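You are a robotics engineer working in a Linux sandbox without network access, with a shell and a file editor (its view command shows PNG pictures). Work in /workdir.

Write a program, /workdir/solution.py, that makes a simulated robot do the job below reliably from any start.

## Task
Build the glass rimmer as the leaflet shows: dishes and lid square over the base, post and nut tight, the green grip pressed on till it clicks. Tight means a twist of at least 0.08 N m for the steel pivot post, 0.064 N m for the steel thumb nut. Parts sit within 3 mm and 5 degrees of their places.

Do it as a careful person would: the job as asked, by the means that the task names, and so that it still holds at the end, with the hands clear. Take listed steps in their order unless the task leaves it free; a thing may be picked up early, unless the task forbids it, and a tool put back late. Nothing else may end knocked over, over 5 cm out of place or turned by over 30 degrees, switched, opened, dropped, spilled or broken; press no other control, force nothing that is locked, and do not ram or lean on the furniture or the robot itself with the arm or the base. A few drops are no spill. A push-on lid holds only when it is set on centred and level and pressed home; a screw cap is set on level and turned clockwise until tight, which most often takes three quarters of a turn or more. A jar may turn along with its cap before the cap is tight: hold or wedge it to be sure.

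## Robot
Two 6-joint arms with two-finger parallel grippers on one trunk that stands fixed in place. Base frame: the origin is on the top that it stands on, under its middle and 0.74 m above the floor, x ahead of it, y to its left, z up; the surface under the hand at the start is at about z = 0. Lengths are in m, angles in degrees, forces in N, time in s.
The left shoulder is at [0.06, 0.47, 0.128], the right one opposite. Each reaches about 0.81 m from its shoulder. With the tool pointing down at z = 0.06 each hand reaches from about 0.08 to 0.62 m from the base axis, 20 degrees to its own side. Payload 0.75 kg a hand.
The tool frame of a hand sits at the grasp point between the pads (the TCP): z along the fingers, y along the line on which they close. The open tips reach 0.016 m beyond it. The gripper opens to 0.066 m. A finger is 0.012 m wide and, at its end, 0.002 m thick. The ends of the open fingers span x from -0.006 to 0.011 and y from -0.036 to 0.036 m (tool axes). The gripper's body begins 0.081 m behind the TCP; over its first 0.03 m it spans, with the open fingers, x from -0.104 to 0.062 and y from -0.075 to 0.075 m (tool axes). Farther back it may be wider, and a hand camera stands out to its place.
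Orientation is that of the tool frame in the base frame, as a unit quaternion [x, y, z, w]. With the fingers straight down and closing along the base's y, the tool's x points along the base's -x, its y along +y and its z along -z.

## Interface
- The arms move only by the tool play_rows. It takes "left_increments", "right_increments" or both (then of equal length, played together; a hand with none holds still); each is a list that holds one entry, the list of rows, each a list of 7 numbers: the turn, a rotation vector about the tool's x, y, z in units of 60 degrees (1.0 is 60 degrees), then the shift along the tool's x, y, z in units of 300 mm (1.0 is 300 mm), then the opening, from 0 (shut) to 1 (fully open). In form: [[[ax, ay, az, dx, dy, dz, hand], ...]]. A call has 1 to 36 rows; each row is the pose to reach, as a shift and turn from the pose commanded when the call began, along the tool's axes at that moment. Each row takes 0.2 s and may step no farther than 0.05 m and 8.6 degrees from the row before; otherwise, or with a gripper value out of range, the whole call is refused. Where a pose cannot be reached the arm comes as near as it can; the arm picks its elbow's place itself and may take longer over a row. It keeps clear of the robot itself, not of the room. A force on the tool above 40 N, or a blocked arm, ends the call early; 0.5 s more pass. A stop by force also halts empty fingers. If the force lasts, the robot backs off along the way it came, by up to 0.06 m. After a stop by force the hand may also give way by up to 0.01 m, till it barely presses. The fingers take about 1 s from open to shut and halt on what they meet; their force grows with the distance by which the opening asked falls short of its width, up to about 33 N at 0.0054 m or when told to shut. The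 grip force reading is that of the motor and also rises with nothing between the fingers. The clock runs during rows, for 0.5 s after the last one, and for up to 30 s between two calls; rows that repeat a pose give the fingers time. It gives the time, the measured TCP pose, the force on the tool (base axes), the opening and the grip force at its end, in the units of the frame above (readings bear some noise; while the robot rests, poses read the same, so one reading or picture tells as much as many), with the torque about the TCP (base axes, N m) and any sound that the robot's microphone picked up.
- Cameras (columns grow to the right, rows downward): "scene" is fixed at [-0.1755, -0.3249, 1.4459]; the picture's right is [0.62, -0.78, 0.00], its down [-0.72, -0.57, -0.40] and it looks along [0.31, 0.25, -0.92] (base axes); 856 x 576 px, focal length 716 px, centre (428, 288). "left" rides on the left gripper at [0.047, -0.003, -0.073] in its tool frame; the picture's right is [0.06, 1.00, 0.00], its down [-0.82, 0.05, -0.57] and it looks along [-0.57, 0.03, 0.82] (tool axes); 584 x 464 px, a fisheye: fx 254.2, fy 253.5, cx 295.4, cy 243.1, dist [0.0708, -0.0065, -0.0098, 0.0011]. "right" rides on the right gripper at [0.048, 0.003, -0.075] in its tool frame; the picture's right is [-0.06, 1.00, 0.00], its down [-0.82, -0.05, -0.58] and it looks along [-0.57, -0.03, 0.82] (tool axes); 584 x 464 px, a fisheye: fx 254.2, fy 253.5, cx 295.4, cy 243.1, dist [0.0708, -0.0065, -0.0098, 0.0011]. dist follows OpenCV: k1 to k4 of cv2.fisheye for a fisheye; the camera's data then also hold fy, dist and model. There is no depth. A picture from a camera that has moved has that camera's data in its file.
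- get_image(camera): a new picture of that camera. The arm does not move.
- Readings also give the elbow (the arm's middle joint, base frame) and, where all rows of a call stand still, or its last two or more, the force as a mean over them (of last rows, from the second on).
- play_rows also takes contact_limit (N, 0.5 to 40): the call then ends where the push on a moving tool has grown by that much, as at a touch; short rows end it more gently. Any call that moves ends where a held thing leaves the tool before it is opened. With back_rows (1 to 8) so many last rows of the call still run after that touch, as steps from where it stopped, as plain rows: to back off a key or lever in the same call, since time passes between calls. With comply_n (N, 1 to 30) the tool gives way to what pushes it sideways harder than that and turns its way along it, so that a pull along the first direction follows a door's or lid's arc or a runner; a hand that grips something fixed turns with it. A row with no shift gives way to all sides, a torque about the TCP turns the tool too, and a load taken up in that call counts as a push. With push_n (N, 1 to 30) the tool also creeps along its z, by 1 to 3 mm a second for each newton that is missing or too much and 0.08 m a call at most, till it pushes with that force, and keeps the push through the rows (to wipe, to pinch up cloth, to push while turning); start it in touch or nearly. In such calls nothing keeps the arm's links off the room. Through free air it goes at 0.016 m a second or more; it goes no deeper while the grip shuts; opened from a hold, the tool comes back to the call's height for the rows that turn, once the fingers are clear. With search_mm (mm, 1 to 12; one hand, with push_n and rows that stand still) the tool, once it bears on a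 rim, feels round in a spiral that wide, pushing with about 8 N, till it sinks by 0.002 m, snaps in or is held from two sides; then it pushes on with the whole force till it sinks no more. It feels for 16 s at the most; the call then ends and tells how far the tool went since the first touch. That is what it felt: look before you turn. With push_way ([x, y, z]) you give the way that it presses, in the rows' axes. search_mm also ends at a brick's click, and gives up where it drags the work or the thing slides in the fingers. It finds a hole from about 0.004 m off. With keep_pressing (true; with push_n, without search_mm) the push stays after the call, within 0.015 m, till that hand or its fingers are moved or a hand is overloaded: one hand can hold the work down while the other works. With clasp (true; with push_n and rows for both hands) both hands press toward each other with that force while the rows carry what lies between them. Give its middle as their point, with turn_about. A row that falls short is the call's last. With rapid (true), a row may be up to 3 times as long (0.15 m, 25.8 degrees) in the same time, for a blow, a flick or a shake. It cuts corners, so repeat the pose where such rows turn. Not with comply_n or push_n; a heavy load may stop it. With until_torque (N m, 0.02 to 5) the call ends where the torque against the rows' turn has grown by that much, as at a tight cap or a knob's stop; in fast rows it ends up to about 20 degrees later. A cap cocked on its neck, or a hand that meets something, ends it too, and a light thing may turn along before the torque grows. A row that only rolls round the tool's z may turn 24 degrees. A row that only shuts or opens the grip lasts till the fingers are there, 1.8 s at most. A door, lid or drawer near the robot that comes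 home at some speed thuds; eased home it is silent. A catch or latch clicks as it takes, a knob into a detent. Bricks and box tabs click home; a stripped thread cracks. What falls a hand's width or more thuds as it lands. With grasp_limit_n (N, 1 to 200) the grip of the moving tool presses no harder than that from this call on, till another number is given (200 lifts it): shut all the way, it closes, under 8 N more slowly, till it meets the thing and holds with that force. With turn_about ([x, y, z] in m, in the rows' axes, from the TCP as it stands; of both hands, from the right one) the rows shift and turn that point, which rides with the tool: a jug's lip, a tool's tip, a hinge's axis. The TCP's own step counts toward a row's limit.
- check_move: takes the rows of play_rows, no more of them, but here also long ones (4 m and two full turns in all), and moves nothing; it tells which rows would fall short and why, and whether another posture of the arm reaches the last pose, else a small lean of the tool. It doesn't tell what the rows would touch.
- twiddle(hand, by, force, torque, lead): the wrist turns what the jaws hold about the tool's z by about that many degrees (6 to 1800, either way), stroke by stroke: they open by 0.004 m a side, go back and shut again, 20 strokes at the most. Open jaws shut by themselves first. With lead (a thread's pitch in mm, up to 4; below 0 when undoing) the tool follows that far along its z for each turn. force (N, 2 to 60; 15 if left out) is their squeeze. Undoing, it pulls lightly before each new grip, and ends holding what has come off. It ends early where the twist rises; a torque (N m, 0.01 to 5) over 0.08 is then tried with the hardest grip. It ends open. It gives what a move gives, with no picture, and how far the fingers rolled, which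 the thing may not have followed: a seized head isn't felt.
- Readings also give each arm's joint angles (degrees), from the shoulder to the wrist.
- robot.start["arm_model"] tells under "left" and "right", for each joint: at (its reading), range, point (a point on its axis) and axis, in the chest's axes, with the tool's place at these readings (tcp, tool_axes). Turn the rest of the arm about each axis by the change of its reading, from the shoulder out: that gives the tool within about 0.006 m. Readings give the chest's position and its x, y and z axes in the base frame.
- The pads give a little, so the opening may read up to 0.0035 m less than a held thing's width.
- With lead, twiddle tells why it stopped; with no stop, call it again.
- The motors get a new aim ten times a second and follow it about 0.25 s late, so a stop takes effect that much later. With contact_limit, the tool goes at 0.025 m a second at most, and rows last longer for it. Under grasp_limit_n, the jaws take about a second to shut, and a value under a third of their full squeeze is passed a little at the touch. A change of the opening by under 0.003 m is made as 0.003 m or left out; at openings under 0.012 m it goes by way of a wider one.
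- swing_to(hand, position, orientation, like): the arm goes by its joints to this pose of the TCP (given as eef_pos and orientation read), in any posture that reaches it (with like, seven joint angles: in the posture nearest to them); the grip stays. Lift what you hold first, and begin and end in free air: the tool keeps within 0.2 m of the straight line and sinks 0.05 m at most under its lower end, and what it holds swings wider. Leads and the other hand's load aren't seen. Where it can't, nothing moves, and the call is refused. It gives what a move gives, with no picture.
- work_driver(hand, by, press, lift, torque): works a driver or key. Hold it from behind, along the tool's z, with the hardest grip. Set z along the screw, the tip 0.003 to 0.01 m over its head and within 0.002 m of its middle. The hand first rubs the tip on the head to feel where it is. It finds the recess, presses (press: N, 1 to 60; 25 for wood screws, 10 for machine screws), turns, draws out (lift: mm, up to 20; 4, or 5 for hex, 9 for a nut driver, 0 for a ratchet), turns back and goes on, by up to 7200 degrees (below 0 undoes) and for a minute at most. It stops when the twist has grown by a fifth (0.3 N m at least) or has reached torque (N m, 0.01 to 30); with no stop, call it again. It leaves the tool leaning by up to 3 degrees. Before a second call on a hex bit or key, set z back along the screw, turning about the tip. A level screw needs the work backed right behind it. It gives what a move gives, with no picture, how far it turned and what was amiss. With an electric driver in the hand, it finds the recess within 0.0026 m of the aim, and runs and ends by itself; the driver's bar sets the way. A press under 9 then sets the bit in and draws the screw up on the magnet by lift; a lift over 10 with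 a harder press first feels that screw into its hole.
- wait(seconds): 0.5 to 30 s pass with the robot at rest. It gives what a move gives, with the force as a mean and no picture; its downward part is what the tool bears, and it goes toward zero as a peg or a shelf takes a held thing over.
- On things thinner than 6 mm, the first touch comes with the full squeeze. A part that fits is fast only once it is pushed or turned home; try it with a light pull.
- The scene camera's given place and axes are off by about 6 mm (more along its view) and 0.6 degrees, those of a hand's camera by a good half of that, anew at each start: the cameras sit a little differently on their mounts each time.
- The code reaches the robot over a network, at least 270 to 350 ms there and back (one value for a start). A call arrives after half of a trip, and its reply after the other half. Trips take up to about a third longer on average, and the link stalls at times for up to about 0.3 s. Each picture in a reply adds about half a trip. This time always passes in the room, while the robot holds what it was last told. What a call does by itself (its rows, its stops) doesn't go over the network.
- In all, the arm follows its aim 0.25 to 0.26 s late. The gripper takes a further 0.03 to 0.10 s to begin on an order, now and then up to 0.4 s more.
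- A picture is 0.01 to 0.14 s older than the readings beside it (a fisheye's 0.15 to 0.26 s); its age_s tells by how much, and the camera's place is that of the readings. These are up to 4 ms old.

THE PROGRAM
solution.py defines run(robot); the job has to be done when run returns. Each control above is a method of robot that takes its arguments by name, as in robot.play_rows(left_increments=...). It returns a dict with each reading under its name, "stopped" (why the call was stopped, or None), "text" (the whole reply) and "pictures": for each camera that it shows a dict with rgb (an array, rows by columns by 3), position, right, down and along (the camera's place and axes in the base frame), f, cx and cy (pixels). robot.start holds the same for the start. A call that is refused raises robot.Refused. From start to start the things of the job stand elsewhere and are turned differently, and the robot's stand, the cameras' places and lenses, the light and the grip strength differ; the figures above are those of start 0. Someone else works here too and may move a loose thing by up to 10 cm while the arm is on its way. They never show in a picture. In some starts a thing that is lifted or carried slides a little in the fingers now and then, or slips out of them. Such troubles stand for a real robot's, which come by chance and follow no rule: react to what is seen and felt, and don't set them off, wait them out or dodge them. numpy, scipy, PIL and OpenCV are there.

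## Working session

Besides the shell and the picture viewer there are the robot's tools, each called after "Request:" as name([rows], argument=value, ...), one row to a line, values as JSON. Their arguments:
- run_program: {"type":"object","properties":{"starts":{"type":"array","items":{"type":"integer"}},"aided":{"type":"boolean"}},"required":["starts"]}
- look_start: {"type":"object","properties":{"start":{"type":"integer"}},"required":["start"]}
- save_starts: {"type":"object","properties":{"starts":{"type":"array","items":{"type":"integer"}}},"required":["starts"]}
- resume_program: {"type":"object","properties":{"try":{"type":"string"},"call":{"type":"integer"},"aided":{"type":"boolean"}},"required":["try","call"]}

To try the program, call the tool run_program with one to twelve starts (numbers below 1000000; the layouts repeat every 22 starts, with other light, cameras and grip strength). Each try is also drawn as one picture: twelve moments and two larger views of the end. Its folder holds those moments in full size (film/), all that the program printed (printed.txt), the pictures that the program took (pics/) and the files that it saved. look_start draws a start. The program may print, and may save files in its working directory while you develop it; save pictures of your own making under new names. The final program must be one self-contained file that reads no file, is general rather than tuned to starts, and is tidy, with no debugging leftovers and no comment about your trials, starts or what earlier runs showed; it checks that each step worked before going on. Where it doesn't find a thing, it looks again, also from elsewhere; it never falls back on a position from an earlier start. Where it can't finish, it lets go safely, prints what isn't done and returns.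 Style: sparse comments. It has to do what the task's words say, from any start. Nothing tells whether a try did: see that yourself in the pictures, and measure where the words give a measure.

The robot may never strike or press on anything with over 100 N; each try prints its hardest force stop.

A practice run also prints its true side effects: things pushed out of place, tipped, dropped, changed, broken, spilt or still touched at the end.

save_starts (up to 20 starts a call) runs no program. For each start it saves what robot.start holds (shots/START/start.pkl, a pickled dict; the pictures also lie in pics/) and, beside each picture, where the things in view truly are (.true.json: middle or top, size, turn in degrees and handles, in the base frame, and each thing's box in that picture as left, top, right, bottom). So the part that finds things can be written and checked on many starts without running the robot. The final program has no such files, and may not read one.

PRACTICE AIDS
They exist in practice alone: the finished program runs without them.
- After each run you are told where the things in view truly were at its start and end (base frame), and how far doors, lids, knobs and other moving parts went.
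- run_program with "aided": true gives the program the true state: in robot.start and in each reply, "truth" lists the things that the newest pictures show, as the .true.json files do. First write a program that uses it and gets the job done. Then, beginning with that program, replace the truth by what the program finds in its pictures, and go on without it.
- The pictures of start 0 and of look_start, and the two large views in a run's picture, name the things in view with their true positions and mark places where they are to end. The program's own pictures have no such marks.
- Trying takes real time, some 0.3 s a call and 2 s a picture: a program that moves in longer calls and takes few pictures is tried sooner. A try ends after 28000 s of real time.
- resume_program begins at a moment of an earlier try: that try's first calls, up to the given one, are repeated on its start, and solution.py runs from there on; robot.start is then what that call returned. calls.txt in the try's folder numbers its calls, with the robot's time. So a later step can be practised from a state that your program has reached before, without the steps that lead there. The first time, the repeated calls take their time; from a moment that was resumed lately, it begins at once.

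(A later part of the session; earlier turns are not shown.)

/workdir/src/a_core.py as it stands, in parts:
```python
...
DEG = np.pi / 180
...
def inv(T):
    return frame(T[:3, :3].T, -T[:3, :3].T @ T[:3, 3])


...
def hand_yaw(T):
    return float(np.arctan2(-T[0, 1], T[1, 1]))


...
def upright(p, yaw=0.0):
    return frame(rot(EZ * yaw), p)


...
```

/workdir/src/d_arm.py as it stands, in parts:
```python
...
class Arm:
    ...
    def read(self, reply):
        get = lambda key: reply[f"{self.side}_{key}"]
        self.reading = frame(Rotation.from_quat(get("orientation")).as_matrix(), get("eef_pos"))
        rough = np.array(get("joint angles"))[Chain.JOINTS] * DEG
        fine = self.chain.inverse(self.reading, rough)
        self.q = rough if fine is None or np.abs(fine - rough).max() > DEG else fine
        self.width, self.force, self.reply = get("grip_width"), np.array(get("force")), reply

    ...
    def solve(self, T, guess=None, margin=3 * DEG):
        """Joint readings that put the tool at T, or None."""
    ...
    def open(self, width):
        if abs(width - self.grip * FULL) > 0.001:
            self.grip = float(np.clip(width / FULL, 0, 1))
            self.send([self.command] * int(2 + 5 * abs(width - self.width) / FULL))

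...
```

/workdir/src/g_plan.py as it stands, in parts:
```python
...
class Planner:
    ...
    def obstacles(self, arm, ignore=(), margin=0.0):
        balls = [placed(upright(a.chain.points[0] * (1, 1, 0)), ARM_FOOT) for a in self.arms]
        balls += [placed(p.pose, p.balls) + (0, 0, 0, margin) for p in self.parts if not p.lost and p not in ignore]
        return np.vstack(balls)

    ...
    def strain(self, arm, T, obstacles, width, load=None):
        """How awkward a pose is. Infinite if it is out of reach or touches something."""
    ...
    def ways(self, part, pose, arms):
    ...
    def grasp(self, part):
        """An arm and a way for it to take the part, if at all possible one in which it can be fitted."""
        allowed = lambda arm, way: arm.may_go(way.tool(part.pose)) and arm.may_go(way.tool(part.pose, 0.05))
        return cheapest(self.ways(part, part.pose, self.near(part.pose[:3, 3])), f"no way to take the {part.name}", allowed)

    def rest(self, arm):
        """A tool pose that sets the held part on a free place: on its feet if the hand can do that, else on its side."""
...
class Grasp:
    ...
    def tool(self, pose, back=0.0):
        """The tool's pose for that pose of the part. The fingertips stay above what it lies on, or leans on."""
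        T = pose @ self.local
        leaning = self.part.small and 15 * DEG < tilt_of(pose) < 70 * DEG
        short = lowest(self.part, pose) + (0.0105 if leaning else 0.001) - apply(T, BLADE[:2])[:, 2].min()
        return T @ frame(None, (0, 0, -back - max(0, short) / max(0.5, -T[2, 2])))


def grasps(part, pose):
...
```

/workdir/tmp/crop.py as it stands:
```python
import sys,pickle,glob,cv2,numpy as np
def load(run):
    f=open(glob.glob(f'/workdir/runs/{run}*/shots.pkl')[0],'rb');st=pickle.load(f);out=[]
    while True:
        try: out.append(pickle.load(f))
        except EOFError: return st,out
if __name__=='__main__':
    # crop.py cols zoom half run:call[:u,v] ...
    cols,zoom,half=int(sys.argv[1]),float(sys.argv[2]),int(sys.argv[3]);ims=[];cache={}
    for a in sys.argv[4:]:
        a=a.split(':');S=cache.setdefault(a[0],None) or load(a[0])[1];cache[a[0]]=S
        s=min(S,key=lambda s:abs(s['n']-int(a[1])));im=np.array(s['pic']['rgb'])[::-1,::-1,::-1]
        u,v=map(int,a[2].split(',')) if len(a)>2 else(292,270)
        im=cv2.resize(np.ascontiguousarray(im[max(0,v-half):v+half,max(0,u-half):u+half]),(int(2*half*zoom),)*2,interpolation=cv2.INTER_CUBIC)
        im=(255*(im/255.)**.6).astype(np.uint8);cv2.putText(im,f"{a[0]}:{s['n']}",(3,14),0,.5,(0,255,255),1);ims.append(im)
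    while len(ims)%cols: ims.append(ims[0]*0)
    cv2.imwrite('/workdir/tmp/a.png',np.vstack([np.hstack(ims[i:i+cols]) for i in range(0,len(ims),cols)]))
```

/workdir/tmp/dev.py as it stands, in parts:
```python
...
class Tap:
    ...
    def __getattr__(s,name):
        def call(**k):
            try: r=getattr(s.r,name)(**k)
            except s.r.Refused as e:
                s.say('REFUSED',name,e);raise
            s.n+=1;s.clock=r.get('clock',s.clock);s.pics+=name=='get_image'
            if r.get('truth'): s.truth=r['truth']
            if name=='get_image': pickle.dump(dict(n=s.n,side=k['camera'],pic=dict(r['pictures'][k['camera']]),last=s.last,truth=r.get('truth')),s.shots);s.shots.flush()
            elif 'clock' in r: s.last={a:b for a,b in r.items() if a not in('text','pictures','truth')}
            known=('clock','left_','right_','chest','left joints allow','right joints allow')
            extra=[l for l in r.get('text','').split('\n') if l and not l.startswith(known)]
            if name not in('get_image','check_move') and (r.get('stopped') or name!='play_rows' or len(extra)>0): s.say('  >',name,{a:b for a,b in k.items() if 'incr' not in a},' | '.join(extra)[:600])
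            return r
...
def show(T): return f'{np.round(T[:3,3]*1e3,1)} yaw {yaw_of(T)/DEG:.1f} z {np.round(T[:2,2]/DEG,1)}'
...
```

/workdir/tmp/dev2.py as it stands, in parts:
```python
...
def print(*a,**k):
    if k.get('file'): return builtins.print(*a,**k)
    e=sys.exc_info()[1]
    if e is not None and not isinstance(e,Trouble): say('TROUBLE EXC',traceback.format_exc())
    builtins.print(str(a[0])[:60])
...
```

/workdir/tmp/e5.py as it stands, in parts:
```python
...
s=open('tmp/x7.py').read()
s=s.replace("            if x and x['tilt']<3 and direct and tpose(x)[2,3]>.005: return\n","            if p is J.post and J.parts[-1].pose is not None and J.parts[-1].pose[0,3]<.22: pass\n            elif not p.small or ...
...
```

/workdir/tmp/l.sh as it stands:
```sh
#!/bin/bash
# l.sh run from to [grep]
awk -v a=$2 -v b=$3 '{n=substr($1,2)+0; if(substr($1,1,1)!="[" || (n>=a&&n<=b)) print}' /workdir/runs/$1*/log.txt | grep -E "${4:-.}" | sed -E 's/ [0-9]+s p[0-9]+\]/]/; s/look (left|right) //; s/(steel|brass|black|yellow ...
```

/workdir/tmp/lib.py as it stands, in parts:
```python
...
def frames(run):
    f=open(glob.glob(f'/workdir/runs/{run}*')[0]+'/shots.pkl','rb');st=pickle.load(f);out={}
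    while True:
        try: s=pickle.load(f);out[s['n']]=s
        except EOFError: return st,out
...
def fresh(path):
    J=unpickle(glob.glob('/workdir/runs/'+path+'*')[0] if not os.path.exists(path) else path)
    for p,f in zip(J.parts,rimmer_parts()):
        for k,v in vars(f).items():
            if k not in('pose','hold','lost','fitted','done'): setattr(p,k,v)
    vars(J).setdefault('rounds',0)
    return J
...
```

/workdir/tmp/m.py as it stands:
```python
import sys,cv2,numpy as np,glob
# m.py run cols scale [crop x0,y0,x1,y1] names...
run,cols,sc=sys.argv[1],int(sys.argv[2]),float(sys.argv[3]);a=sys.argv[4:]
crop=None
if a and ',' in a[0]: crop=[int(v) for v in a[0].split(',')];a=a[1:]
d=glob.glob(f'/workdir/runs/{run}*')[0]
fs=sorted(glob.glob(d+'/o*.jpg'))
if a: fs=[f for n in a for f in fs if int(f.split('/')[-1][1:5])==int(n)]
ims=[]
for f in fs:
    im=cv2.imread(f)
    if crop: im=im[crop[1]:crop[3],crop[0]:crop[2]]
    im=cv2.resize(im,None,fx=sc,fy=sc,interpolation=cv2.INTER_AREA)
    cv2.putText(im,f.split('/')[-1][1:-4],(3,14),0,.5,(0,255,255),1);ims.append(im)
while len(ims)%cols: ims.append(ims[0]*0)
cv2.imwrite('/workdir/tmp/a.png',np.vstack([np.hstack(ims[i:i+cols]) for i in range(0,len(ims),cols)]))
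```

View /workdir/tmp/a.png

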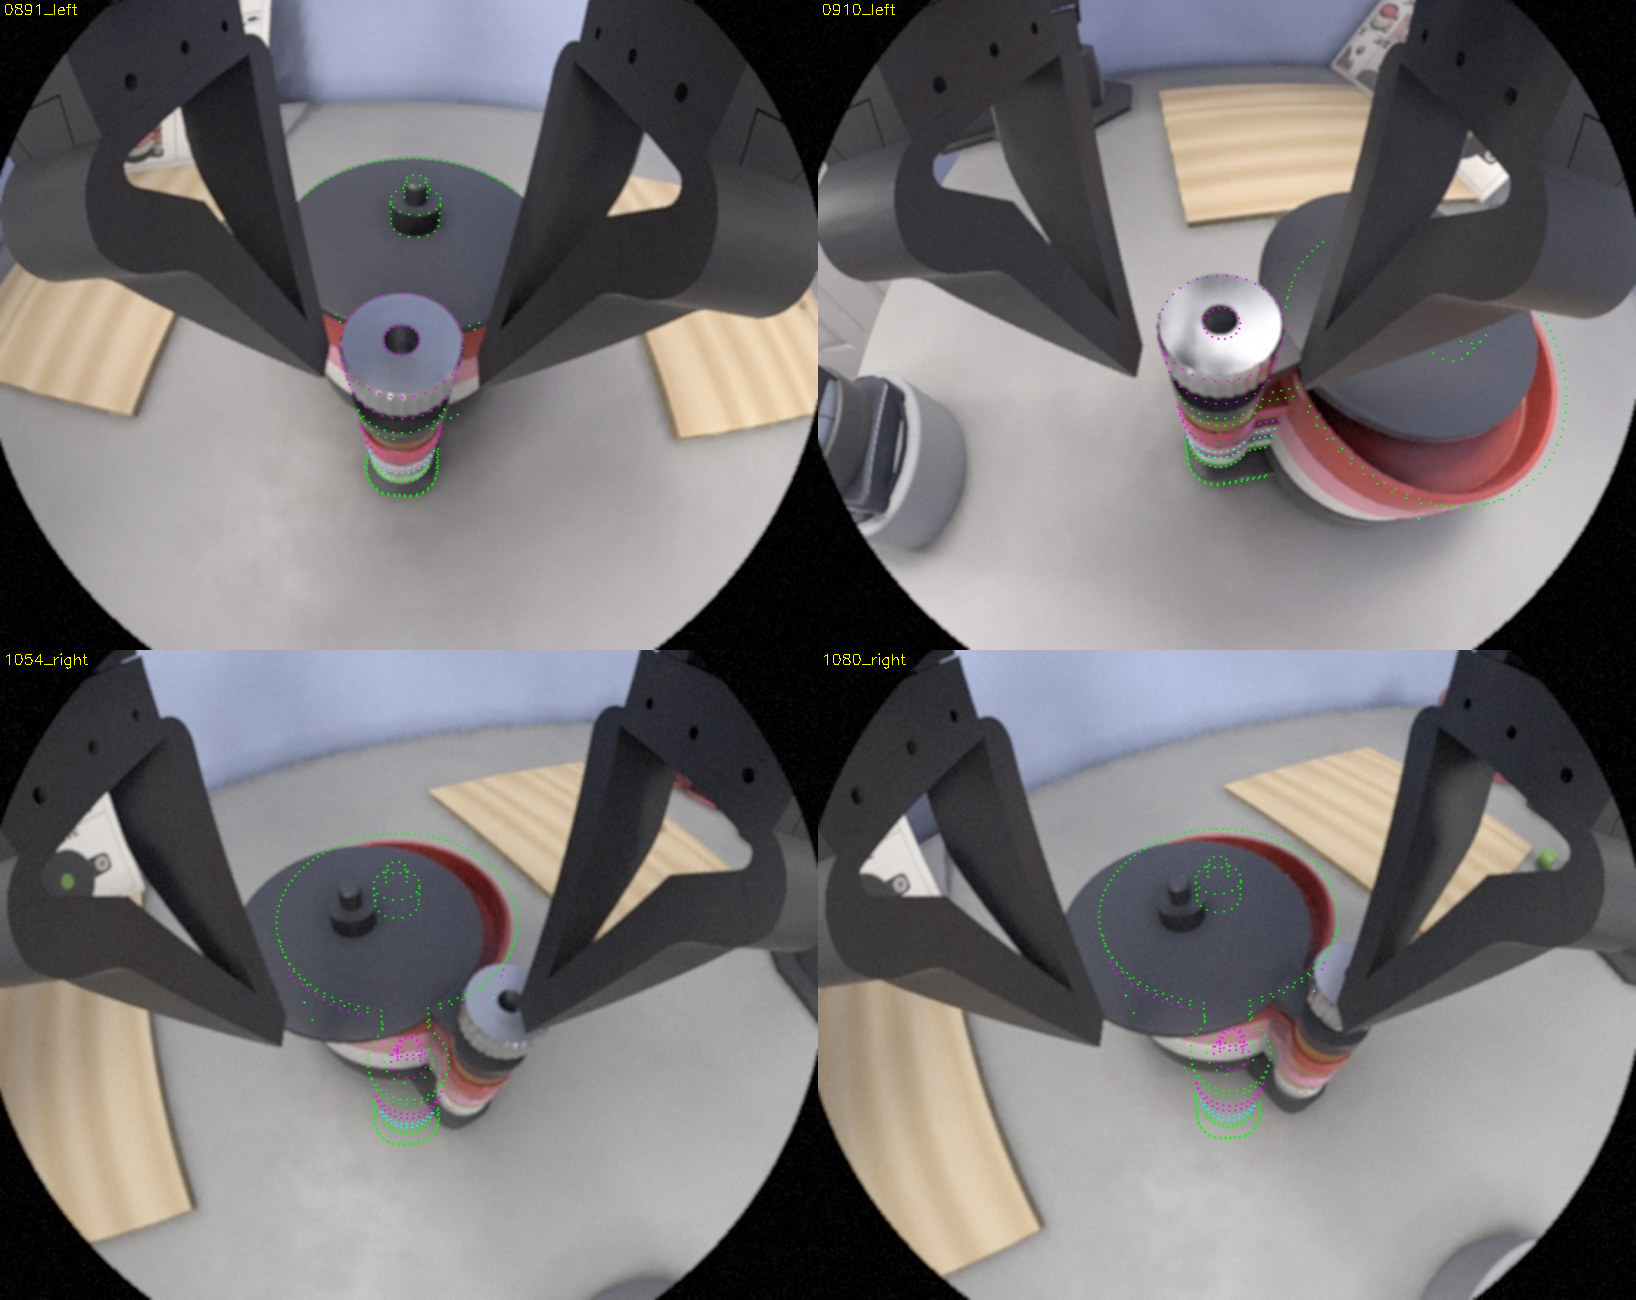

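```bash
cd /workdir && awk '$1>=886 && $1<=912' runs/040_start98/poses.txt | cut -c1-220; python - <<'E'
exec(open('/workdir/tmp/lib.py').read())
st,F=frames('040_start98')
for n in (885,888,891,910,918):
    t={x['name']:x for x in F[n]['truth']}
    print(n,[(k[:14],t[k]['centre'],t[k].get('yaw'),t[k].get('tilt')) for k in ('black rimmer lid','steel thumb nut','black rimmer base','red spice dish') if k in t])
E
sed -n '888,912p' runs/040_start98/calls.txt | cut -c1-200
```

```text
886 l 5 [196.7  -4.6 137.2] z [ 1.3 -0. ] cmd [ 2.1 -1.9  7.1] dq [0.02, 0.23, 0.1, 0.18, 0.31, -0.12] lead [-0.58, -0.32, -0.82, 1.03, 0.19, -0.34] F [-3.   9.2 -2.4] w 0.029
887 l 2 [198.5  -4.2 137. ] z [ 1.3 -0. ] cmd [ 1.4 -2.   7.3] dq [-0.21, 0.03, -0.01, 0.0, -0.02, 0.02] lead [-0.5, -0.35, -0.81, 1.03, 0.22, -0.36] F [-3.4  9.9 -2.3] w 0.029
889 l 6 [199.6  -3.3 129.1] z [1.7 0.1] cmd [-6.  -1.9 -1.1] dq [0.02, 0.1, 1.37, -0.49, -1.47, 0.37] lead [0.26, -0.01, 0.22, 1.19, -0.32, -0.33] F [ 3.9 -5.4 11.3] w 0.029
890 l 2 [200.2  -3.  129.2] z [1.9 0.1] cmd [-6.6 -2.2 -1.2] dq [0.01, -0.08, 0.12, -0.22, -0.1, -0.07] lead [0.25, 0.07, 0.1, 1.41, -0.22, -0.26] F [ 1.5 -3.6  1.1] w 0.041
892 l 2 [199.5  -3.  129.2] z [1.7 0.3] cmd [-5.5 -2.2 -1.1] dq [0.0, 0.09, -0.15, 0.3, 0.26, 0.07] lead [0.24, -0.02, 0.25, 1.11, -0.47, -0.33] F [-1.7  6.1 -1.5] w 0.044
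893 l 3 [199.2  -2.  123.6] z [0.  0.1] cmd [-0.7 -0.5  2.7] dq [-0.68, 0.19, 0.75, 1.7, -0.6, -0.89] lead [-0.41, -0.29, -0.02, 1.24, -0.04, -0.41] F [-0.2 -1.1  3.9] w 0.044
908 l 4 [196.9  -1.9 124.8] z [0.  0.2] cmd [-2.4 -4.6 18.7] dq [0.4, -0.39, -0.61, -0.19, 0.22, 0.41] lead [-0.05, -1.54, -1.01, 1.16, 0.06, -0.27] F [ 0.1  0.4 -4.4] w 0.044
909 l 2 [197.4  -2.5 125.6] z [ 0.1 -0.1] cmd [ 1.4 -3.8 17.8] dq [-0.05, -0.07, -0.06, 0.02, -0.13, -0.05] lead [-0.49, -1.47, -0.95, 1.14, -0.1, -0.22] F [-0.7 -2.8 -3.9] w 0.044
911 l 3 [198.6  -4.  127.2] z [ 0.4 -0.5] cmd [ 0.7 -2.3 16. ] dq [-0.05, -0.08, -0.2, 0.04, -0.22, 0.02] lead [-0.44, -1.39, -0.74, 1.1, 0.12, -0.24] F [ 2.6 -9.3 -1.6] w 0.058
912 l 5 [198.6  -3.7 154.7] z [ 0.3 -0.7] cmd [ 0.6 -2.  20.2] dq [-0.03, -0.69, -4.13, 0.07, 4.67, -0.11] lead [-0.41, -1.37, -1.56, 1.02, 0.75, -0.4] F [-1.  -0.2 -5.4] w 0.058
885 [('black rimmer l', [0.264, -0.004, 0.105], 179.0, 0), ('steel thumb nu', [0.198, -0.006, 0.128], -91.0, 2), ('black rimmer b', [0.263, -0.004, 0.013], 179.0, 0), ('red spice dish', [0.264, -0.003, 0.081], 179.0, 0)]
888 [('black rimmer l', [0.264, -0.004, 0.105], 179.0, 0), ('steel thumb nu', [0.199, -0.004, 0.125], -91.0, 2), ('black rimmer b', [0.263, -0.004, 0.013], 179.0, 0), ('red spice dish', [0.264, -0.003, 0.081], 179.0, 0)]
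891 [('black rimmer l', [0.263, -0.004, 0.105], 179.0, 0), ('steel thumb nu', [0.2, -0.003, 0.117], -91.0, 0), ('black rimmer b', [0.263, -0.004, 0.013], 179.0, 0), ('red spice dish', [0.264, -0.003, 0.081], 179.0, 0)]
910 [('black rimmer l', [0.262, 0.013, 0.105], -166.0, 0), ('steel thumb nu', [0.2, -0.003, 0.117], -91.0, 0), ('black rimmer b', [0.263, -0.004, 0.013], 179.0, 0), ('red spice dish', [0.264, -0.003, 0.081], 180.0, 0)]
918 [('black rimmer l', [0.262, 0.013, 0.105], -166.0, 0), ('steel thumb nu', [0.2, -0.003, 0.117], -91.0, 0), ('black rimmer b', [0.263, -0.004, 0.013], 179.0, 0), ('red spice dish', [0.264, -0.003, 0.081], 180.0, 0)]
888 1856.3 s get_image
889 1859.0 s play_rows
890 1861.2 s play_rows
891 1861.5 s get_image
892 1863.3 s play_rows
893 1864.7 s play_rows
894 1865.7 s play_rows
895 1866.7 s play_rows
896 1867.7 s play_rows
897 1868.7 s play_rows
898 1869.8 s play_rows
899 1870.8 s play_rows
900 1871.7 s play_rows
901 1872.8 s play_rows
902 1873.8 s play_rows
903 1874.8 s play_rows
904 1875.8 s play_rows
905 1876.8 s play_rows
906 1877.8 s play_rows
907 1880.0 s play_rows
908 1881.6 s play_rows
909 1882.8 s play_rows
910 1883.1 s get_image
911 1885.8 s play_rows
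912 1887.7 s play_rows
```

```bash
cd /workdir && W=190 tmp/l.sh 040_start101 0 1250 'TROUBLE|BUILT|FIT|LOST|SKEWS|NUDGE|THERE|TAKE|SET|NOTE red|  >' | sed -E "s/\['_run.*'attempt',//" | head -70
```

```text
[50] NOTE red dish 0.47 [293 450 6.] err [11.6 7.5 -3.4] yaw 0.2 4/0
[53] LOST [] [array([2.1, -0.2, -0.6, -5.4, -2.6, -1.2]), array([-1.8, -0.3, 0.1, 3.1, -0.6, -1.1])]
[53] FIT base cpu 22
[59] TAKE left base STAGE yaw 58 lean 0 [64 21 101 6 61 126.]
[78] FIT post cpu 28
[85] TAKE right post direct yaw 80 lean 0 [10 -13 131 -3 62 -70.]
[163] > play_rows {} stops so far: 1, the hardest at 40 N | stopped in row 2 (left hand): the force on the tool passed its limit at 40 N (the readings are from after the stop); the coanded p
[163] TROUBLE the right arm stopped: stopped in row 2 (left hand): the force on the tool passed its limit at 40 N (the readings are from after the stop); the coanded pose is now the measured
[164] > play_rows {} stops so far: 1, the hardest at 40 N
[165] > play_rows {} stops so far: 1, the hardest at 40 N
[166] > play_rows {} stops so far: 1, the hardest at 40 N
[167] > play_rows {} stops so far: 1, the hardest at 40 N
[168] > play_rows {} stops so far: 1, the hardest at 40 N
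[169] > play_rows {} stops so far: 1, the hardest at 40 N
[170] SET DOWN post
[171] > play_rows {} stops so far: 1, the hardest at 40 N
[172] > play_rows {} stops so far: 1, the hardest at 40 N
[174] > play_rows {} stops so far: 1, the hardest at 40 N
[175] > play_rows {} stops so far: 1, the hardest at 40 N
[176] > play_rows {} stops so far: 1, the hardest at 40 N
[177] > play_rows {} stops so far: 1, the hardest at 40 N
[178] > play_rows {} stops so far: 1, the hardest at 40 N
[179] > play_rows {} stops so far: 1, the hardest at 40 N
[179] FIT post cpu 37
[180] > play_rows {} stops so far: 1, the hardest at 40 N
[181] > play_rows {} stops so far: 1, the hardest at 40 N
[183] > play_rows {} stops so far: 1, the hardest at 40 N
[184] > play_rows {} stops so far: 1, the hardest at 40 N
[185] TAKE right post direct yaw 177 lean 0 [51 36 64 -3 81 -126.]
[186] > play_rows {} stops so far: 1, the hardest at 40 N
[187] > play_rows {} stops so far: 1, the hardest at 40 N
[188] > play_rows {} stops so far: 1, the hardest at 40 N
[189] > play_rows {} stops so far: 1, the hardest at 40 N
[191] > play_rows {} stops so far: 1, the hardest at 40 N
[192] > play_rows {} stops so far: 1, the hardest at 40 N
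[194] > play_rows {} stops so far: 1, the hardest at 40 N
[195] > play_rows {} stops so far: 1, the hardest at 40 N
[196] > play_rows {} stops so far: 1, the hardest at 40 N
[197] > play_rows {} stops so far: 1, the hardest at 40 N
[198] > play_rows {} stops so far: 1, the hardest at 40 N
[199] > play_rows {} stops so far: 1, the hardest at 40 N
[200] > play_rows {} stops so far: 1, the hardest at 40 N
[201] > play_rows {} stops so far: 1, the hardest at 40 N
[202] > play_rows {} stops so far: 1, the hardest at 40 N
[204] > play_rows {'grasp_limit_n': 200} stops so far: 1, the hardest at 40 N
[206] > play_rows {} stops so far: 1, the hardest at 40 N
[208] > play_rows {} stops so far: 1, the hardest at 40 N | stopped in row 7 (right hand): the held thing left the tool; the coanded pose is now the measured one
[208] TROUBLE the right arm stopped: stopped in row 7 (right hand): the held thing left the tool; the coanded pose is now the measured one ['fit', 'fit_post', 'go', 'move', 'follow', 'send',
[209] > play_rows {} stops so far: 1, the hardest at 40 N
[210] > play_rows {} stops so far: 1, the hardest at 40 N
[211] > play_rows {} stops so far: 1, the hardest at 40 N
[212] TROUBLE the post is no longer in the fingers  'recover', 'look', 'lose']
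[213] > play_rows {} stops so far: 1, the hardest at 40 N
[214] > play_rows {} stops so far: 1, the hardest at 40 N
[215] > play_rows {} stops so far: 1, the hardest at 40 N
[216] > play_rows {} stops so far: 1, the hardest at 40 N
[218] > play_rows {} stops so far: 1, the hardest at 40 N
[220] > play_rows {} stops so far: 1, the hardest at 40 N
[222] > play_rows {} stops so far: 1, the hardest at 40 N
[224] > play_rows {} stops so far: 1, the hardest at 40 N
[226] > play_rows {} stops so far: 1, the hardest at 40 N
[227] > play_rows {} stops so far: 1, the hardest at 40 N
[229] > play_rows {} stops so far: 1, the hardest at 40 N
[230] > play_rows {} stops so far: 1, the hardest at 40 N
[231] > play_rows {} stops so far: 1, the hardest at 40 N
[232] > play_rows {} stops so far: 1, the hardest at 40 N
[233] > play_rows {} stops so far: 1, the hardest at 40 N
[235] > play_rows {} stops so far: 1, the hardest at 40 N
[236] > play_rows {} stops so far: 1, the hardest at 40 N
[238] > play_rows {} stops so far: 1, the hardest at 40 N
```

```bash
cd /workdir && W=190 tmp/l.sh 040_start94 0 1250 'TROUBLE|BUILT|FIT|LOST|SKEWS|NUDGE|THERE|TAKE|SET|NOTE red|  >' | sed -E "s/\['_run.*'attempt',//" | tail -24
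```

```text
[450] FIT red dish cpu 59
[466] NOTE red dish 0.59 [256 452 10.] err [6.3 -2 1.4] yaw 0.0
[466] TAKE left red dish STAGE yaw -95 lean 0 [7 -6 137 -2 50 -91.]
[482] SET DOWN red dish
[495] NOTE red dish 0.64 [445 44 -1.] err [7.3 -0.4 -0.8] yaw -0.2
[495] TAKE left red dish direct yaw -31 lean 0 [51 36 78 -2 68 17.]
[514] > play_rows {} stopped in row 15 (left hand): the held thing left the tool; the coanded pose is now the measured one
[514] TROUBLE the left arm stopped: stopped in row 15 (left hand): the held thing left the tool; the coanded pose is now the measured one ['bring', 'travel', 'go', 'move', 'follow', 'send', 
[519] TROUBLE the red dish is no longer in the fingers  'recover', 'look', 'lose']
[521] FIT red dish cpu 72
[554] NOTE red dish 0.49 [357 124 4.] err [73.2 120.1 -78.7] yaw -120.5 7/13
[597] TROUBLE the red dish is nowhere to be seen  'fit', 'inspect', 'find']
[627] FIT red dish cpu 148
[668] TROUBLE the red dish is nowhere to be seen  'fit', 'inspect', 'find']
[670] FIT red dish cpu 173
[712] TROUBLE the red dish is nowhere to be seen  'fit', 'inspect', 'find']
[713] FIT red dish cpu 200
[751] TROUBLE the red dish is nowhere to be seen  'fit', 'inspect', 'find']
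[781] FIT red dish cpu 241
[823] TROUBLE the red dish is nowhere to be seen  'fit', 'inspect', 'find']
[825] FIT red dish cpu 262
[864] TROUBLE the red dish is nowhere to be seen  'fit', 'inspect', 'find']
[864] TROUBLE a step failed again and again ['_run_module_as_main', '_run_code', 'build', 'attempt']
 J.build();J.attempt(J.recover);say('BUILT',tskews());print('built')
```

```bash
cd /workdir && sed -i "s/known=('clock',/known=('stops so far','clock',/" tmp/dev.py && sed -i -E '/> play_rows \{[^}]*\} stops so far: 1, the hardest at 40 N$/d' runs/040_start101/log.txt && W=170 tmp/l.sh 040_start101 209 1650 'TROUBLE|BUILT|FIT|LOST|SKEWS|NUDGE|THERE|TAKE|SET|NOTE red' | sed -E "s/\['_run.*'attempt',//" | head -48; W=200 tmp/l.sh 040_start101 85 164 | grep -v '>' | cut -c1-170;  awk '$1>=150 && $1<=165' runs/040_start101/poses.txt | cut -c1-220
```

```text
[212] TROUBLE the post is no longer in the fingers  'recover', 'look', 'lose']
[247] FIT post cpu 66
[254] TAKE right post direct yaw 172 lean 0 [51 36 65 -3 80 -121.]
[426] FIT sponge cpu 78
[431] TAKE right sponge direct yaw -90 lean 1 [4 14 111 -3 55 93.]
[450] TROUBLE the right arm stopped: stopped in row 15 (right hand): the held thing left the tool; the coanded pose is now the measured one ['bring', 'travel', 'go', 'mov
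[454] TROUBLE the sponge is no longer in the fingers  'recover', 'look', 'lose']
[456] FIT sponge cpu 79
[461] TAKE right sponge direct yaw 15 lean 5 [44 37 72 -3 76 28.]
[479] TROUBLE the base isn't where it was  'fit', 'fit_sponge', 'bring', 'look']
[488] SET DOWN sponge
[518] NOTE red dish 0.48 [289 419 27.] err [7.6 -23.3 18.3] yaw -109.7 5/0
[531] FIT sponge cpu 104
[535] TAKE right sponge direct yaw -45 lean 0 [51 32 84 -3 65 95.]
[564] FIT white dish cpu 108
[569] TAKE right white dish STAGE yaw 152 lean 4 [67 -6 138 -7 47 -83.]
[584] SET DOWN white dish
[597] TAKE right white dish STAGE yaw -48 lean 1 [47 46 57 -3 79 95.]
[610] SET DOWN white dish
[621] TAKE right white dish direct yaw 109 lean 1 [43 44 62 -4 74 -67.]
[653] FIT spacer cpu 128
[656] TAKE left spacer direct yaw -172 lean 0 [40 21 102 5 61 -129.]
[703] FIT pink dish cpu 134
[707] TAKE left pink dish direct yaw 89 lean 1 [19 19 104 6 60 111.]
[747] FIT spacer cpu 139
[755] TAKE left spacer direct yaw -1 lean 15 [71 2 131 -15 48 88.]
[790] FIT red dish cpu 144
[794] NOTE red dish 0.56 [293 445 10.] err [12.3 2.7 0.8] yaw -0.9
[795] TAKE left red dish STAGE yaw 54 lean 1 [10 0 130 5 53 68.]
[809] TROUBLE the red dish isn't where it was ['attempt', 'fit', 'fit_ring', 'pick', 'take', 'align', 'look']
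[813] FIT red dish cpu 146
[817] NOTE red dish 0.55 [293 445 10.] err [12.2 2.5 1.4] yaw -0.7
[818] TAKE left red dish STAGE yaw 54 lean 1 [10 0 130 5 54 68.]
[828] TROUBLE the red dish isn't where it was ['attempt', 'fit', 'fit_ring', 'pick', 'take', 'align', 'look']
[833] FIT red dish cpu 148
[837] NOTE red dish 0.55 [293 445 10.] err [12 2.6 1.3] yaw -0.8
[838] TAKE left red dish STAGE yaw 54 lean 1 [10 0 130 5 53 68.]
[854] SET DOWN red dish
[868] NOTE red dish 0.60 [443 37 -0.] err [6.5 0.2 -0.5] yaw -0.7
[868] TAKE left red dish STAGE yaw 43 lean 1 [46 39 71 6 73 92.]
[881] SET DOWN red dish
[893] NOTE red dish 0.63 [437 41 -1.] err [6.8 0.1 -1.3] yaw -0.5
[893] TAKE left red dish STAGE yaw -140 lean 1 [46 37 74 6 71 -90.]
[909] SET DOWN red dish
[921] NOTE red dish 0.60 [439 41 -1.] err [5.7 0.9 -0.6] yaw -1.0
[921] TAKE left red dish STAGE yaw 43 lean 0 [46 38 72 5 73 93.]
[934] SET DOWN red dish
[948] NOTE red dish 0.55 [440 38 -3.] err [6.5 -0.2 -3 ] yaw -1.5
[85] see base 0.62 s1.00 d [-0.1 -1.1 -0 ] err [8.6 2.6 0 ] yaw -0.4 
[85] TAKE right post direct yaw 80 lean 0 [10 -13 131 -3 62 -70.]
[88] see post 0.58 s1.00 d [-0.5 0.4 0.3] err [4.3 -0.1 -0.6] 
[91] see post 0.61 s1.00 d [-0.3 -0.1 0.7] err [3.9 -0.1 0 ] 
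[92] settle True 0 [-0.2 -0.2 -0.7][0.4 0.1 -0.1]
[93] see post 0.60 s1.00 d [-0.1 -0.2 0.5] err [3.7 -0.3 0.5] 
[94] width 0.0132 32.9
[95] held post 0.56/0.58 s0.75 d [0.4 -0.2 -0.6][0.2 0.3 0 ]err [3.5 -0.4 1.1]
[97] held post 0.61/0.62 s0.75 d [-0.1 0 -0.3][-0 -0.2 -0 ]err [2.9 0.3 1.2]
[102] see base 0.58 s0.86 d [0.7 -0.8 -0 ] err [9.3 1.7 0 ] yaw -0.6 
[105] push [2 -0.3 13.9][-1.2 0.5 0.3][1.9 4.8 18 ] None
[108] held post 0.62/0.62 s0.76 d [0.4 0.2 -0.7][-0.2 -0 0 ]err [9.2 1.6 0.7]
[108] see base 0.61 s0.38 d [0.6 0.2 -0 ] err [9.9 1.9 -0 ] yaw -0.6 
[108] MATE post 0.018
[117] settle False 8 [-0.7 -0.5 -0.3][-0.4 -0.5 0.2]
[118] held post 0.63/0.63 s0.76 d [0.1 -0 -0.4][0 -0.1 0 ]err [8.9 1.3 2.6]
[118] see base 0.52 s0.38 d [0.4 -0.2 -0 ] err [10.3 1.7 -0 ] yaw -0.6 
[119] push [8.5 0.1 11.5][1.1 -1.1 -0.5][1.7 -2.4 12.7] 20.5
[123] settle True 2 [-0.8 0.2 -1 ][-0.1 -0.1 -0.1]
[124] held post 0.47/0.49 s0.79 d [7.1 -0.5 0.5][0.4 3.6 -0.1]err [6.8 2.4 0.9] 4/7
[124] see base 0.51 s0.32 d [-0.2 -0.1 0 ] err [10.1 1.7 -0 ] yaw -0.5 
[132] settle False 8 [1.1 1.3 0.1][-1 -0 -0.5]
[133] held post 0.58/0.60 s0.79 d [1.7 0.1 -2.6][0 3.2 -0 ]err [8.5 2 2.9] 3/4
[133] see base 0.54 s0.40 d [-0.1 -0.3 -0 ] err [10.1 1.4 -0 ] yaw -0.6 
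[141] settle False 8 [-1.6 -0.8 -1.1][-0.4 -0.5 -0.1]
[142] held post 0.59/0.59 s0.80 d [-0 1.1 0.2][-0.9 0.1 0.4]err [7.9 2.1 3.1]
[142] see base 0.55 s0.38 d [0.2 0.2 -0 ] err [10.3 1.5 -0 ] yaw -0.6 
[143] push [-0.3 -0.3 13.7][1.2 -0.4 -0.1][-2.4 -7.3 13.7] 22.8
[150] settle True 6 [-0.4 -1.5 -1.1][0.7 -0.2 0.3]
[151] held post 0.59/0.60 s0.80 d [1.6 -1 -0.7][0.8 1.3 -0.4]err [8.2 2.5 2.9] 1/2
[151] see base 0.55 s0.40 d [-0.1 -0.2 -0 ] err [10.2 1.4 -0 ] yaw -0.6 
[157] settle True 6 [-0.9 -0.5 0.4][-0 -0.4 -0 ]
[158] held post 0.61/0.61 s0.80 d [0 0 -0.][-0 0 0.]err [8 2.2 3.8]
[158] see base 0.54 s0.40 d [0.1 0 -0 ] err [10.3 1.4 -0 ] yaw -0.6 
[159] push [-1.9 -0.6 7.4][0.3 -0.2 0.1][-0.9 2.6 13.3] 16.4
[163] TROUBLE the right arm stopped: stopped in row 2 (left hand): the force on the tool passed its limit at 40 N (the readings are from after the stop); the coanded pose
 File "solution.py", line 2032, in run
 main(TAP,job)
 ~~~~^^^^^^^^^
 File "solution.py", line 2122, in main
 J.build();J.attempt(J.recover);say('BUILT',tskews());print('built')
 ~~~~~~~^^
 File "solution.py", line 1964, in build
 self.attempt(self.fit, part)
 ~~~~~~~~~~~~^^^^^^^^^^^^^^^^
 File "solution.py", line 1957, in attempt
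 raise Trouble("a step failed again and again")
150 r 2 [204.9   4.3 103.1] z [7.  0.2] cmd [-2.4  0.8  6.5] dq [0.12, 0.04, -0.0, -0.04, 0.22, 0.23] lead [0.02, -0.7, -0.14, 0.71, 0.18, 0.05] F [ 2.1  5.3 -1.8] w 0.0132
152 r 5 [206.9   4.6 104.2] z [8.1 0.2] cmd [-2.4  1.7  6.4] dq [0.23, -0.07, 0.06, -1.15, -0.22, 0.85] lead [0.21, -0.63, -0.2, 0.27, 0.04, 0.09] F [ 1.  -0.6 -2.9] w 0.0132
153 r 2 [205.4   4.1 104.2] z [ 8. -0.] cmd [-1.9  2.5  6.4] dq [0.13, 0.01, -0.03, 0.09, 0.29, 0.08] lead [0.21, -0.64, -0.17, 0.18, -0.24, 0.15] F [ 0.5 -1.7 -3.6] w 0.0132
154 r 2 [205.3   4.2 104.4] z [ 8. -0.] cmd [-1.7  2.3  6.2] dq [0.01, 0.01, -0.05, 0.0, 0.05, 0.01] lead [0.18, -0.65, -0.12, 0.18, -0.28, 0.15] F [ 1.1 -1.4 -4.4] w 0.0132
155 r 2 [205.6   6.  104.6] z [8.4 0.4] cmd [-2.4  1.4  6.1] dq [0.12, 0.02, -0.03, -0.29, -0.45, 0.46] lead [0.13, -0.67, -0.1, 0.47, -0.04, -0.31] F [ 2.8 11.  -0.8] w 0.0132
156 r 2 [204.5   3.2 103.6] z [ 8.2 -0.3] cmd [-2.1  3.   7.1] dq [0.06, -0.07, 0.31, -0.0, 0.46, -0.08] lead [0.13, -0.59, -0.41, 0.47, -0.1, -0.23] F [ 0.1 -2.1 -3.2] w 0.0132
157 r 2 [204.1   5.  104.1] z [8.5 0.2] cmd [-1.4  3.   6.6] dq [0.14, -0.03, -0.02, -0.16, -0.42, 0.1] lead [-0.01, -0.56, -0.39, 0.63, -0.22, -0.33] F [ 0.2 -1.9 -3.4] w 0.0132
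159 r 8 [203.3   4.9  96.1] z [8.2 0.5] cmd [  1.8  -1.2 -11.4] dq [-0.03, 0.11, 1.38, 0.21, -1.79, 0.0] lead [-0.58, 0.99, 0.49, 0.86, -0.75, -0.49] F [-0.9  2.6 13.3] w 0.0132
160 r 4 [203.9   2.4  97.1] z [ 7.7 -0.5] cmd [ 2.   3.1 11.3] dq [-0.24, 0.26, -0.67, 0.34, 1.49, -0.05] lead [-0.33, -1.01, -0.53, 0.49, -0.25, -0.57] F [-1.4 -8.7 -8.8] w 0.0132
161 r 4 [205.4   2.4  99.5] z [ 7.7 -0.6] cmd [ 3.7  4.6 12.8] dq [-0.16, 0.03, -0.51, 0.0, 0.53, -0.6] lead [-0.31, -0.92, -0.9, 0.04, -0.32, -0.33] F [ -1.8 -12.4 -11.6] w 0.0132
162 r 2 [205.6   2.8  99.8] z [ 7.7 -0.5] cmd [ 4.4  6.2 14.7] dq [-0.02, -0.01, -0.05, 0.02, -0.06, -0.03] lead [-0.34, -1.15, -0.85, 0.02, -0.86, -0.3] F [-1.1 -2.8 -7. ] w 0.0132
164 r 24 [204.1   5.4 214.7] z [7.4 0.8] cmd [2.7 1.9 3.1] dq [-0.07, -1.24, -19.74, 0.92, 20.26, -2.94] lead [-0.27, 0.53, -1.48, 0.04, 0.6, -0.33] F [ -3.8 -12.   -8. ] w 0.0132
165 r 15 [ 320.2 -299.9  207.1] z [-0.5  1. ] cmd [ 0.3 -1.5  7. ] dq [-43.46, -36.43, 50.32, 8.13, -11.4, -45.01] lead [0.36, -0.26, -1.08, -0.97, 1.24, 0.5] F [7.3 6.1 1.5] w 0.0132
```

```bash
cd /workdir && ls runs/040_start101/ck_dish*; cat > tmp/t11.py <<'E'
exec(open('/workdir/tmp/lib.py').read())
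f=sorted(glob.glob('/workdir/runs/040_start101/ck_dish*'),key=lambda s:int(s.split('_')[-1][:-4]))[-2]
J=fresh(f);p=J.parts[7];print(f,show(p.pose))
for q in J.parts: print(q.name,q.lost,q.fitted,q.pose is not None and show(q.pose))
arm,way=J.plan.grasp(p);print(arm.side,way.direct)
for a in J.arms:
    w=grasps(p,p.pose)[0];T=w.tool(p.pose);q=a.solve(T);print(a.side,hand_yaw(T)/DEG,None if q is None else np.round(q/DEG),J.plan.strain(a,T,J.plan.obstacles(a,[p]),w.opening),J.plan.strain(a,w.tool(p.pose,.05),J.plan.obstacles(a,[p]),w.opening))
arm.held=p;p.hold=inv(way.local);arm.q=arm.solve(way.tool(p.pose))
U=J.plan.rest(arm);print(show(U@p.hold),hand_yaw(U)/DEG)
print(sorted([(round(c,1),w.direct) for c,a,w in J.plan.ways(p,U@p.hold,[arm])])[:3])
for yaw in range(0,360,30):
    P=upright((.44,.04,0),yaw*DEG);print(yaw,sorted([(round(c,1),w.direct) for c,a,w in J.plan.ways(p,P,[arm])])[:1])
E
python tmp/t11.py
```

```text
runs/040_start101/ck_dish_1097.pkl
runs/040_start101/ck_dish_1214.pkl
runs/040_start101/ck_dish_1367.pkl
runs/040_start101/ck_dish_1487.pkl
runs/040_start101/ck_dish_564.pkl
runs/040_start101/ck_dish_703.pkl
runs/040_start101/ck_dish_790.pkl
runs/040_start101/ck_dish_813.pkl
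runs/040_start101/ck_dish_833.pkl
runs/040_start101/ck_dish_980.pkl
/workdir/runs/040_start101/ck_dish_1367.pkl [436.2  39.    5.4] yaw 13.0 z [ 1.9 -3.2]
black base False False [282.4  -3.7   0.2] yaw 179.1 z [0. 0.]
steel post False True [200.4  -2.3   7.3] yaw 179.1 z [-0. -0.]
yellow sponge False True [282.4  -3.6   8.2] yaw 179.1 z [0.1 0. ]
white dish False True [282.3  -3.   26.1] yaw 179.7 z [0.2 0.1]
brass spacer False True [200.4  -2.3  36.2] yaw 179.1 z [0. 0.]
pink dish False True [282.1  -3.5  48. ] yaw 179.1 z [0.2 0. ]
brass spacer False True [200.4  -2.4  58.1] yaw 179.1 z [-0.  0.]
red dish False False [436.2  39.    5.4] yaw 13.0 z [ 1.9 -3.2]
brass spacer False False [343.8 268.1   4.9] yaw -0.0 z [-0. -0.]
black lid False False [ 383.8 -226.9    9.7] yaw -17.2 z [-0.2 -0.1]
steel nut False False [280.1 193.2   3.4] yaw -0.0 z [0. 0.]
green grip False False [ 359.5 -458.8    6.4] yaw 0.0 z [ 0. -0.]
left False
left -167.0665838405028 None inf inf
right -167.0665838405028 None inf inf
[440.   40.    0.5] yaw 0.0 z [0. 0.] 29.999999999999996
[(33.1, False), (33.1, False), (33.1, False)]
0 [(33.1, False)]
30 [(33.1, False)]
60 [(3.3, True)]
90 [(3.1, True)]
120 [(3.0, True)]
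150 [(4.4, True)]
180 [(6.2, True)]
210 [(np.float64(6.0), True)]
240 [(33.1, False)]
270 [(33.1, False)]
300 [(33.1, False)]
330 [(33.1, False)]
```

```bash
cd /workdir && for s in 95 104 89 90 96 103 105 101 98; do echo "== $s"; grep -B1 -h TROUBLE runs/040_start$s/log.txt | grep -E 'MISS|left the tool; ' | grep -v TROUBLE | sed -E 's/ [0-9]+s p[0-9]+\]/]/; s/; the commanded.*//; s/  */ /g' | cut -c1-150 | head -7; done; echo; for d in runs/03[58]_* runs/040_*; do echo -n "$(basename $d) post: "; awk '/MATE steel post/{f=1} /let go|TROUBLE/{f=0} f&&/ push /{printf "%s ",$NF} f&&/held steel/{e=$0} END{}' $d/log.txt; echo -n " | nut: "; awk '/MATE steel nut/{f=1} /let go|TROUBLE/{f=0} f&&/ push /{printf "%s ",$NF}' $d/log.txt;  echo -n " | grip: "; awk '/MATE green/{f=1} /let go|TROUBLE/{f=0} f&&/ push /{printf "%s ",$NF}' $d/log.txt; echo; done
```

```text
== 95
[980] see green grip 0.00/0.14 s0.00 MISS d [0. 0. 0.] err [-1.1 0.8 0.9] tilt 24/0 
== 104
[880] > play_rows {} stopped in row 1 (left hand): the held thing left the tool
[887] see black base 0.37/0.45 s0.98 MISS d [0. 0. 0.] err [0.2 9.9 0.1] yaw -7.3 skews 0.2 -0.1 -0.5 -0.0
== 89
[360] see pink dish 0.17/0.17 s0.72 MISS d [0. 0. 0.] err [ 7.6 83.5 -0. ] yaw -0.8 
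== 90
[415] > play_rows {} stopped in row 7 (left hand): the held thing left the tool
== 96
[83] see steel post 0.32/0.34 s1.00 MISS d [0. 0. 0.] err [6.1 1.9 0.5] 
[97] see steel post 0.30/0.32 s1.00 MISS d [0. 0. 0.] err [6.3 1.3 0.7] 
[110] see steel post 0.33/0.33 s1.00 MISS d [0. 0. 0.] err [5.9 1.5 0.8] 
[647] > play_rows {} stopped in row 8 (right hand): the held thing left the tool
== 103
== 105
[256] see black base 0.00/0.45 s0.00 MISS d [0. 0. 0.] err [ 7.5 -2.7 0. ] yaw -1.0 
[281] see yellow sponge 0.06/0.11 s0.81 MISS d [0. 0. 0.] err [-42.5 -27.9 2.5] 
[314] see black base 0.00/0.00 s0.00 MISS d [0. 0. 0.] err [ 10. -12.2 0. ] yaw -1.4 
[926] > play_rows {} stopped in row 2 (left hand): the held thing left the tool
== 101
[208] > play_rows {} stops so far: 1, the hardest at 40 N | stopped in row 7 (right hand): the held thing left the tool
[450] > play_rows {} stops so far: 1, the hardest at 40 N | stopped in row 15 (right hand): the held thing left the tool
[479] see black base 0.00/0.00 s0.00 MISS d [0. 0. 0.] err [ 7.4 0.6 -0. ] yaw -0.4 
[809] see red dish 0.41/0.41 s0.75 MISS d [0. 0. 0.] err [12.3 2.7 0.5] yaw -1.0 
[828] see red dish 0.42/0.42 s0.76 MISS d [0. 0. 0.] err [12. 2.3 0.8] yaw -0.8 
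== 98
[297] see black base 0.42/0.42 s0.77 MISS d [0. 0. 0.] err [ 0.1 -0. -0. ] yaw -0.9 
[609] > play_rows {} stopped in row 8 (left hand): the held thing left the tool
[910] see black base 0.42/0.42 s0.88 MISS d [0. 0. 0.] err [-2.3 0.3 0.2] yaw -0.0 skews 0.3 0.1 0.3 -0.1
[1054] see black base 0.16/0.24 s0.99 MISS d [0. 0. 0.] err [-1.7 -2.7 0.1] yaw -23.8 skews 0.2 0.1 0.3 -0.1
[1080] see black base 0.15/0.19 s1.00 MISS d [0. 0. 0.] err [-1.7 -0.6 0. ] yaw -30.3 skews 0.2 0.1 0.2 -0.2
[1105] see black base 0.19/0.22 s0.98 MISS d [0. 0. 0.] err [-1.4 -1.5 0. ] yaw -38.6 skews 0.1 0.1 0.2 -0.2
[1140] see black base 0.20/0.20 s1.00 MISS d [0. 0. 0.] err [-1.8 -2. 0. ] yaw -38.6 skews 0.1 0.1 0.2 -0.2

035_start14 post: 15.1  | nut: 107.1  | grip: 110.7 
035_start18 post: 14.8  | nut: 106.6  | grip: 111.0 
035_start21 post: 14.6  | nut: 106.1  | grip: 114.5 
038_start44 post: 17.5 17.2 17.3 17.8 23.8 18.1 23.5 17.4 15.6  | nut: 106.6  | grip: 111.4 
038_start47 post: 14.7  | nut: 106.7  | grip: 112.4 
038_start48 post: 14.7  | nut: 106.5  | grip: 118.6 110.2 
038_start51 post: 16.3 16.9 23.4 23.6 21.8 15.7  | nut:  | grip: 
038_start53 post: 14.9  | nut: 107.6  | grip: 119.2 110.2 
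038_start54 post:  | nut:  | grip: 
038_start57 post:  | nut:  | grip: 
038_start60 post: 16.5 22.9 16.5 16.6 13.8  | nut:  | grip: 
040_start101 post: 20.5 22.8 16.4 15.4  | nut:  | grip: 
040_start103 post: 16.0  | nut: 105.7  | grip: 111.2 
040_start104 post: 16.6 16.9 22.5 17.3 22.9 16.6 14.2  | nut: 105.4  | grip: 118.8 117.8 120.1 120.1 120.4 120.3 114.3 
040_start105 post: 15.0  | nut: 106.1  | grip: 117.3 110.5 
040_start89 post: 14.7  | nut: 106.5  | grip: 109.8 
040_start90 post: 14.5  | nut: 107.2  | grip: 116.7 110.4 
040_start93 post: 13.6  | nut: 105.7  | grip: 110.0 
040_start94 post: 14.7  | nut:  | grip: 
040_start95 post: 16.6 23.3 16.7 21.8 16.9 21.2 21.2 21.6 14.9  | nut: 106.7  | grip: 115.3 
040_start96 post: 14.5  | nut: 112.6 106.3  | grip: 117.1 112.4 
040_start98 post: 16.9 21.9 17.1 23.1 16.7 22.0 15.4  | nut: 113.5 107.8  | grip: 
040_start99 post: 20.9 21.5 21.5 22.1 21.7 14.9  | nut: 107.2  | grip: 117.5 109.9 
```

```bash
cd /workdir && W=170 tmp/l.sh 040_start94 505 530 | grep -v -E 'File|~~|main|self|raise|run_path'; awk '$1>=512 && $1<=520' runs/040_start94/poses.txt | cut -c1-100; python tmp/m.py 040_start94 2 0.6 519 $(ls runs/040_start94/o05[2-3]* | head -3 | sed -E 's/.*o0*([0-9]+)_.*/\1/')
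```

```text
[507] settle True 5 [0.2 0.8 -0.3][0 -0.3 -0 ]
[508] see red dish 0.53 s0.70 d [0.8 1.1 0.1] err [8.3 0.6 -0.8] yaw -0.2 
[509] width 0.0283 27.5
[510] held red dish 0.54/0.53 s0.50 d [-0.6 1.2 -0.3][0.2 -0.1 -0.8]err [7.1 -1.5 -0.5] yaw -0.3
[512] held red dish 0.55/0.55 s0.50 d [0 0.4 -0.3][0.2 -0.2 -0.3]err [8.2 -1.1 -0.3] yaw 0.0
[514] > play_rows {} stopped in row 15 (left hand): the held thing left the tool; the coanded pose is now the measured one
[514] TROUBLE the left arm stopped: stopped in row 15 (left hand): the held thing left the tool; the coanded pose is now the measured one ['bring', 'travel', 'go', 'move'
[521] == checkpoint dish
[521] FIT red dish cpu 72
[521] INSPECT red dish
[521] SURVEY left ((0.38, 0.3, 0.18), 20)
[524] SURVEY left ((0.36, 0.28, 0.18), -100)
[526] SURVEY left ((0.35, 0.35, 0.18), 140)
[529] SURVEY left ((0.26, 0.2, 0.18), 160)
 J.build();J.attempt(J.recover);say('BUILT',tskews());print('built')
513 l 15 [374.9  84.1 167.3] z [-0.   0.3] cmd [-0.6 -1.3  0.6] dq [-0.02, -4.51, -16.38, 0.07, 20.6
515 l 4 [197.7 -12.4 172.5] z [1.3 0.7] cmd [ 0.2 -1.4  4.4] dq [-0.01, -0.06, -1.1, -0.01, 1.16, -0
516 l 15 [321.7 303.2 217.3] z [ 1.1 -1.7] cmd [-1.3  1.4  3.2] dq [-42.67, -40.66, 46.98, 2.27, -8.
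517 l 4 [320.8 299.2 208.2] z [0.1 0.5] cmd [-0.1 -2.7  0.2] dq [1.53, 1.72, -0.04, -1.29, 0.38, 0.0
518 r 3 [ 316.9 -302.4  211.5] z [-0.  1.] cmd [1.1 0.4 0.8] dq [-0.38, -0.43, 0.33, 0.16, 0.15, -0.
520 l 3 [320.9 298.9 207.9] z [0.1 0.5] cmd [-0.2 -2.5  0.5] dq [0.02, 0.04, 0.02, -0.0, -0.06, -0.0
```

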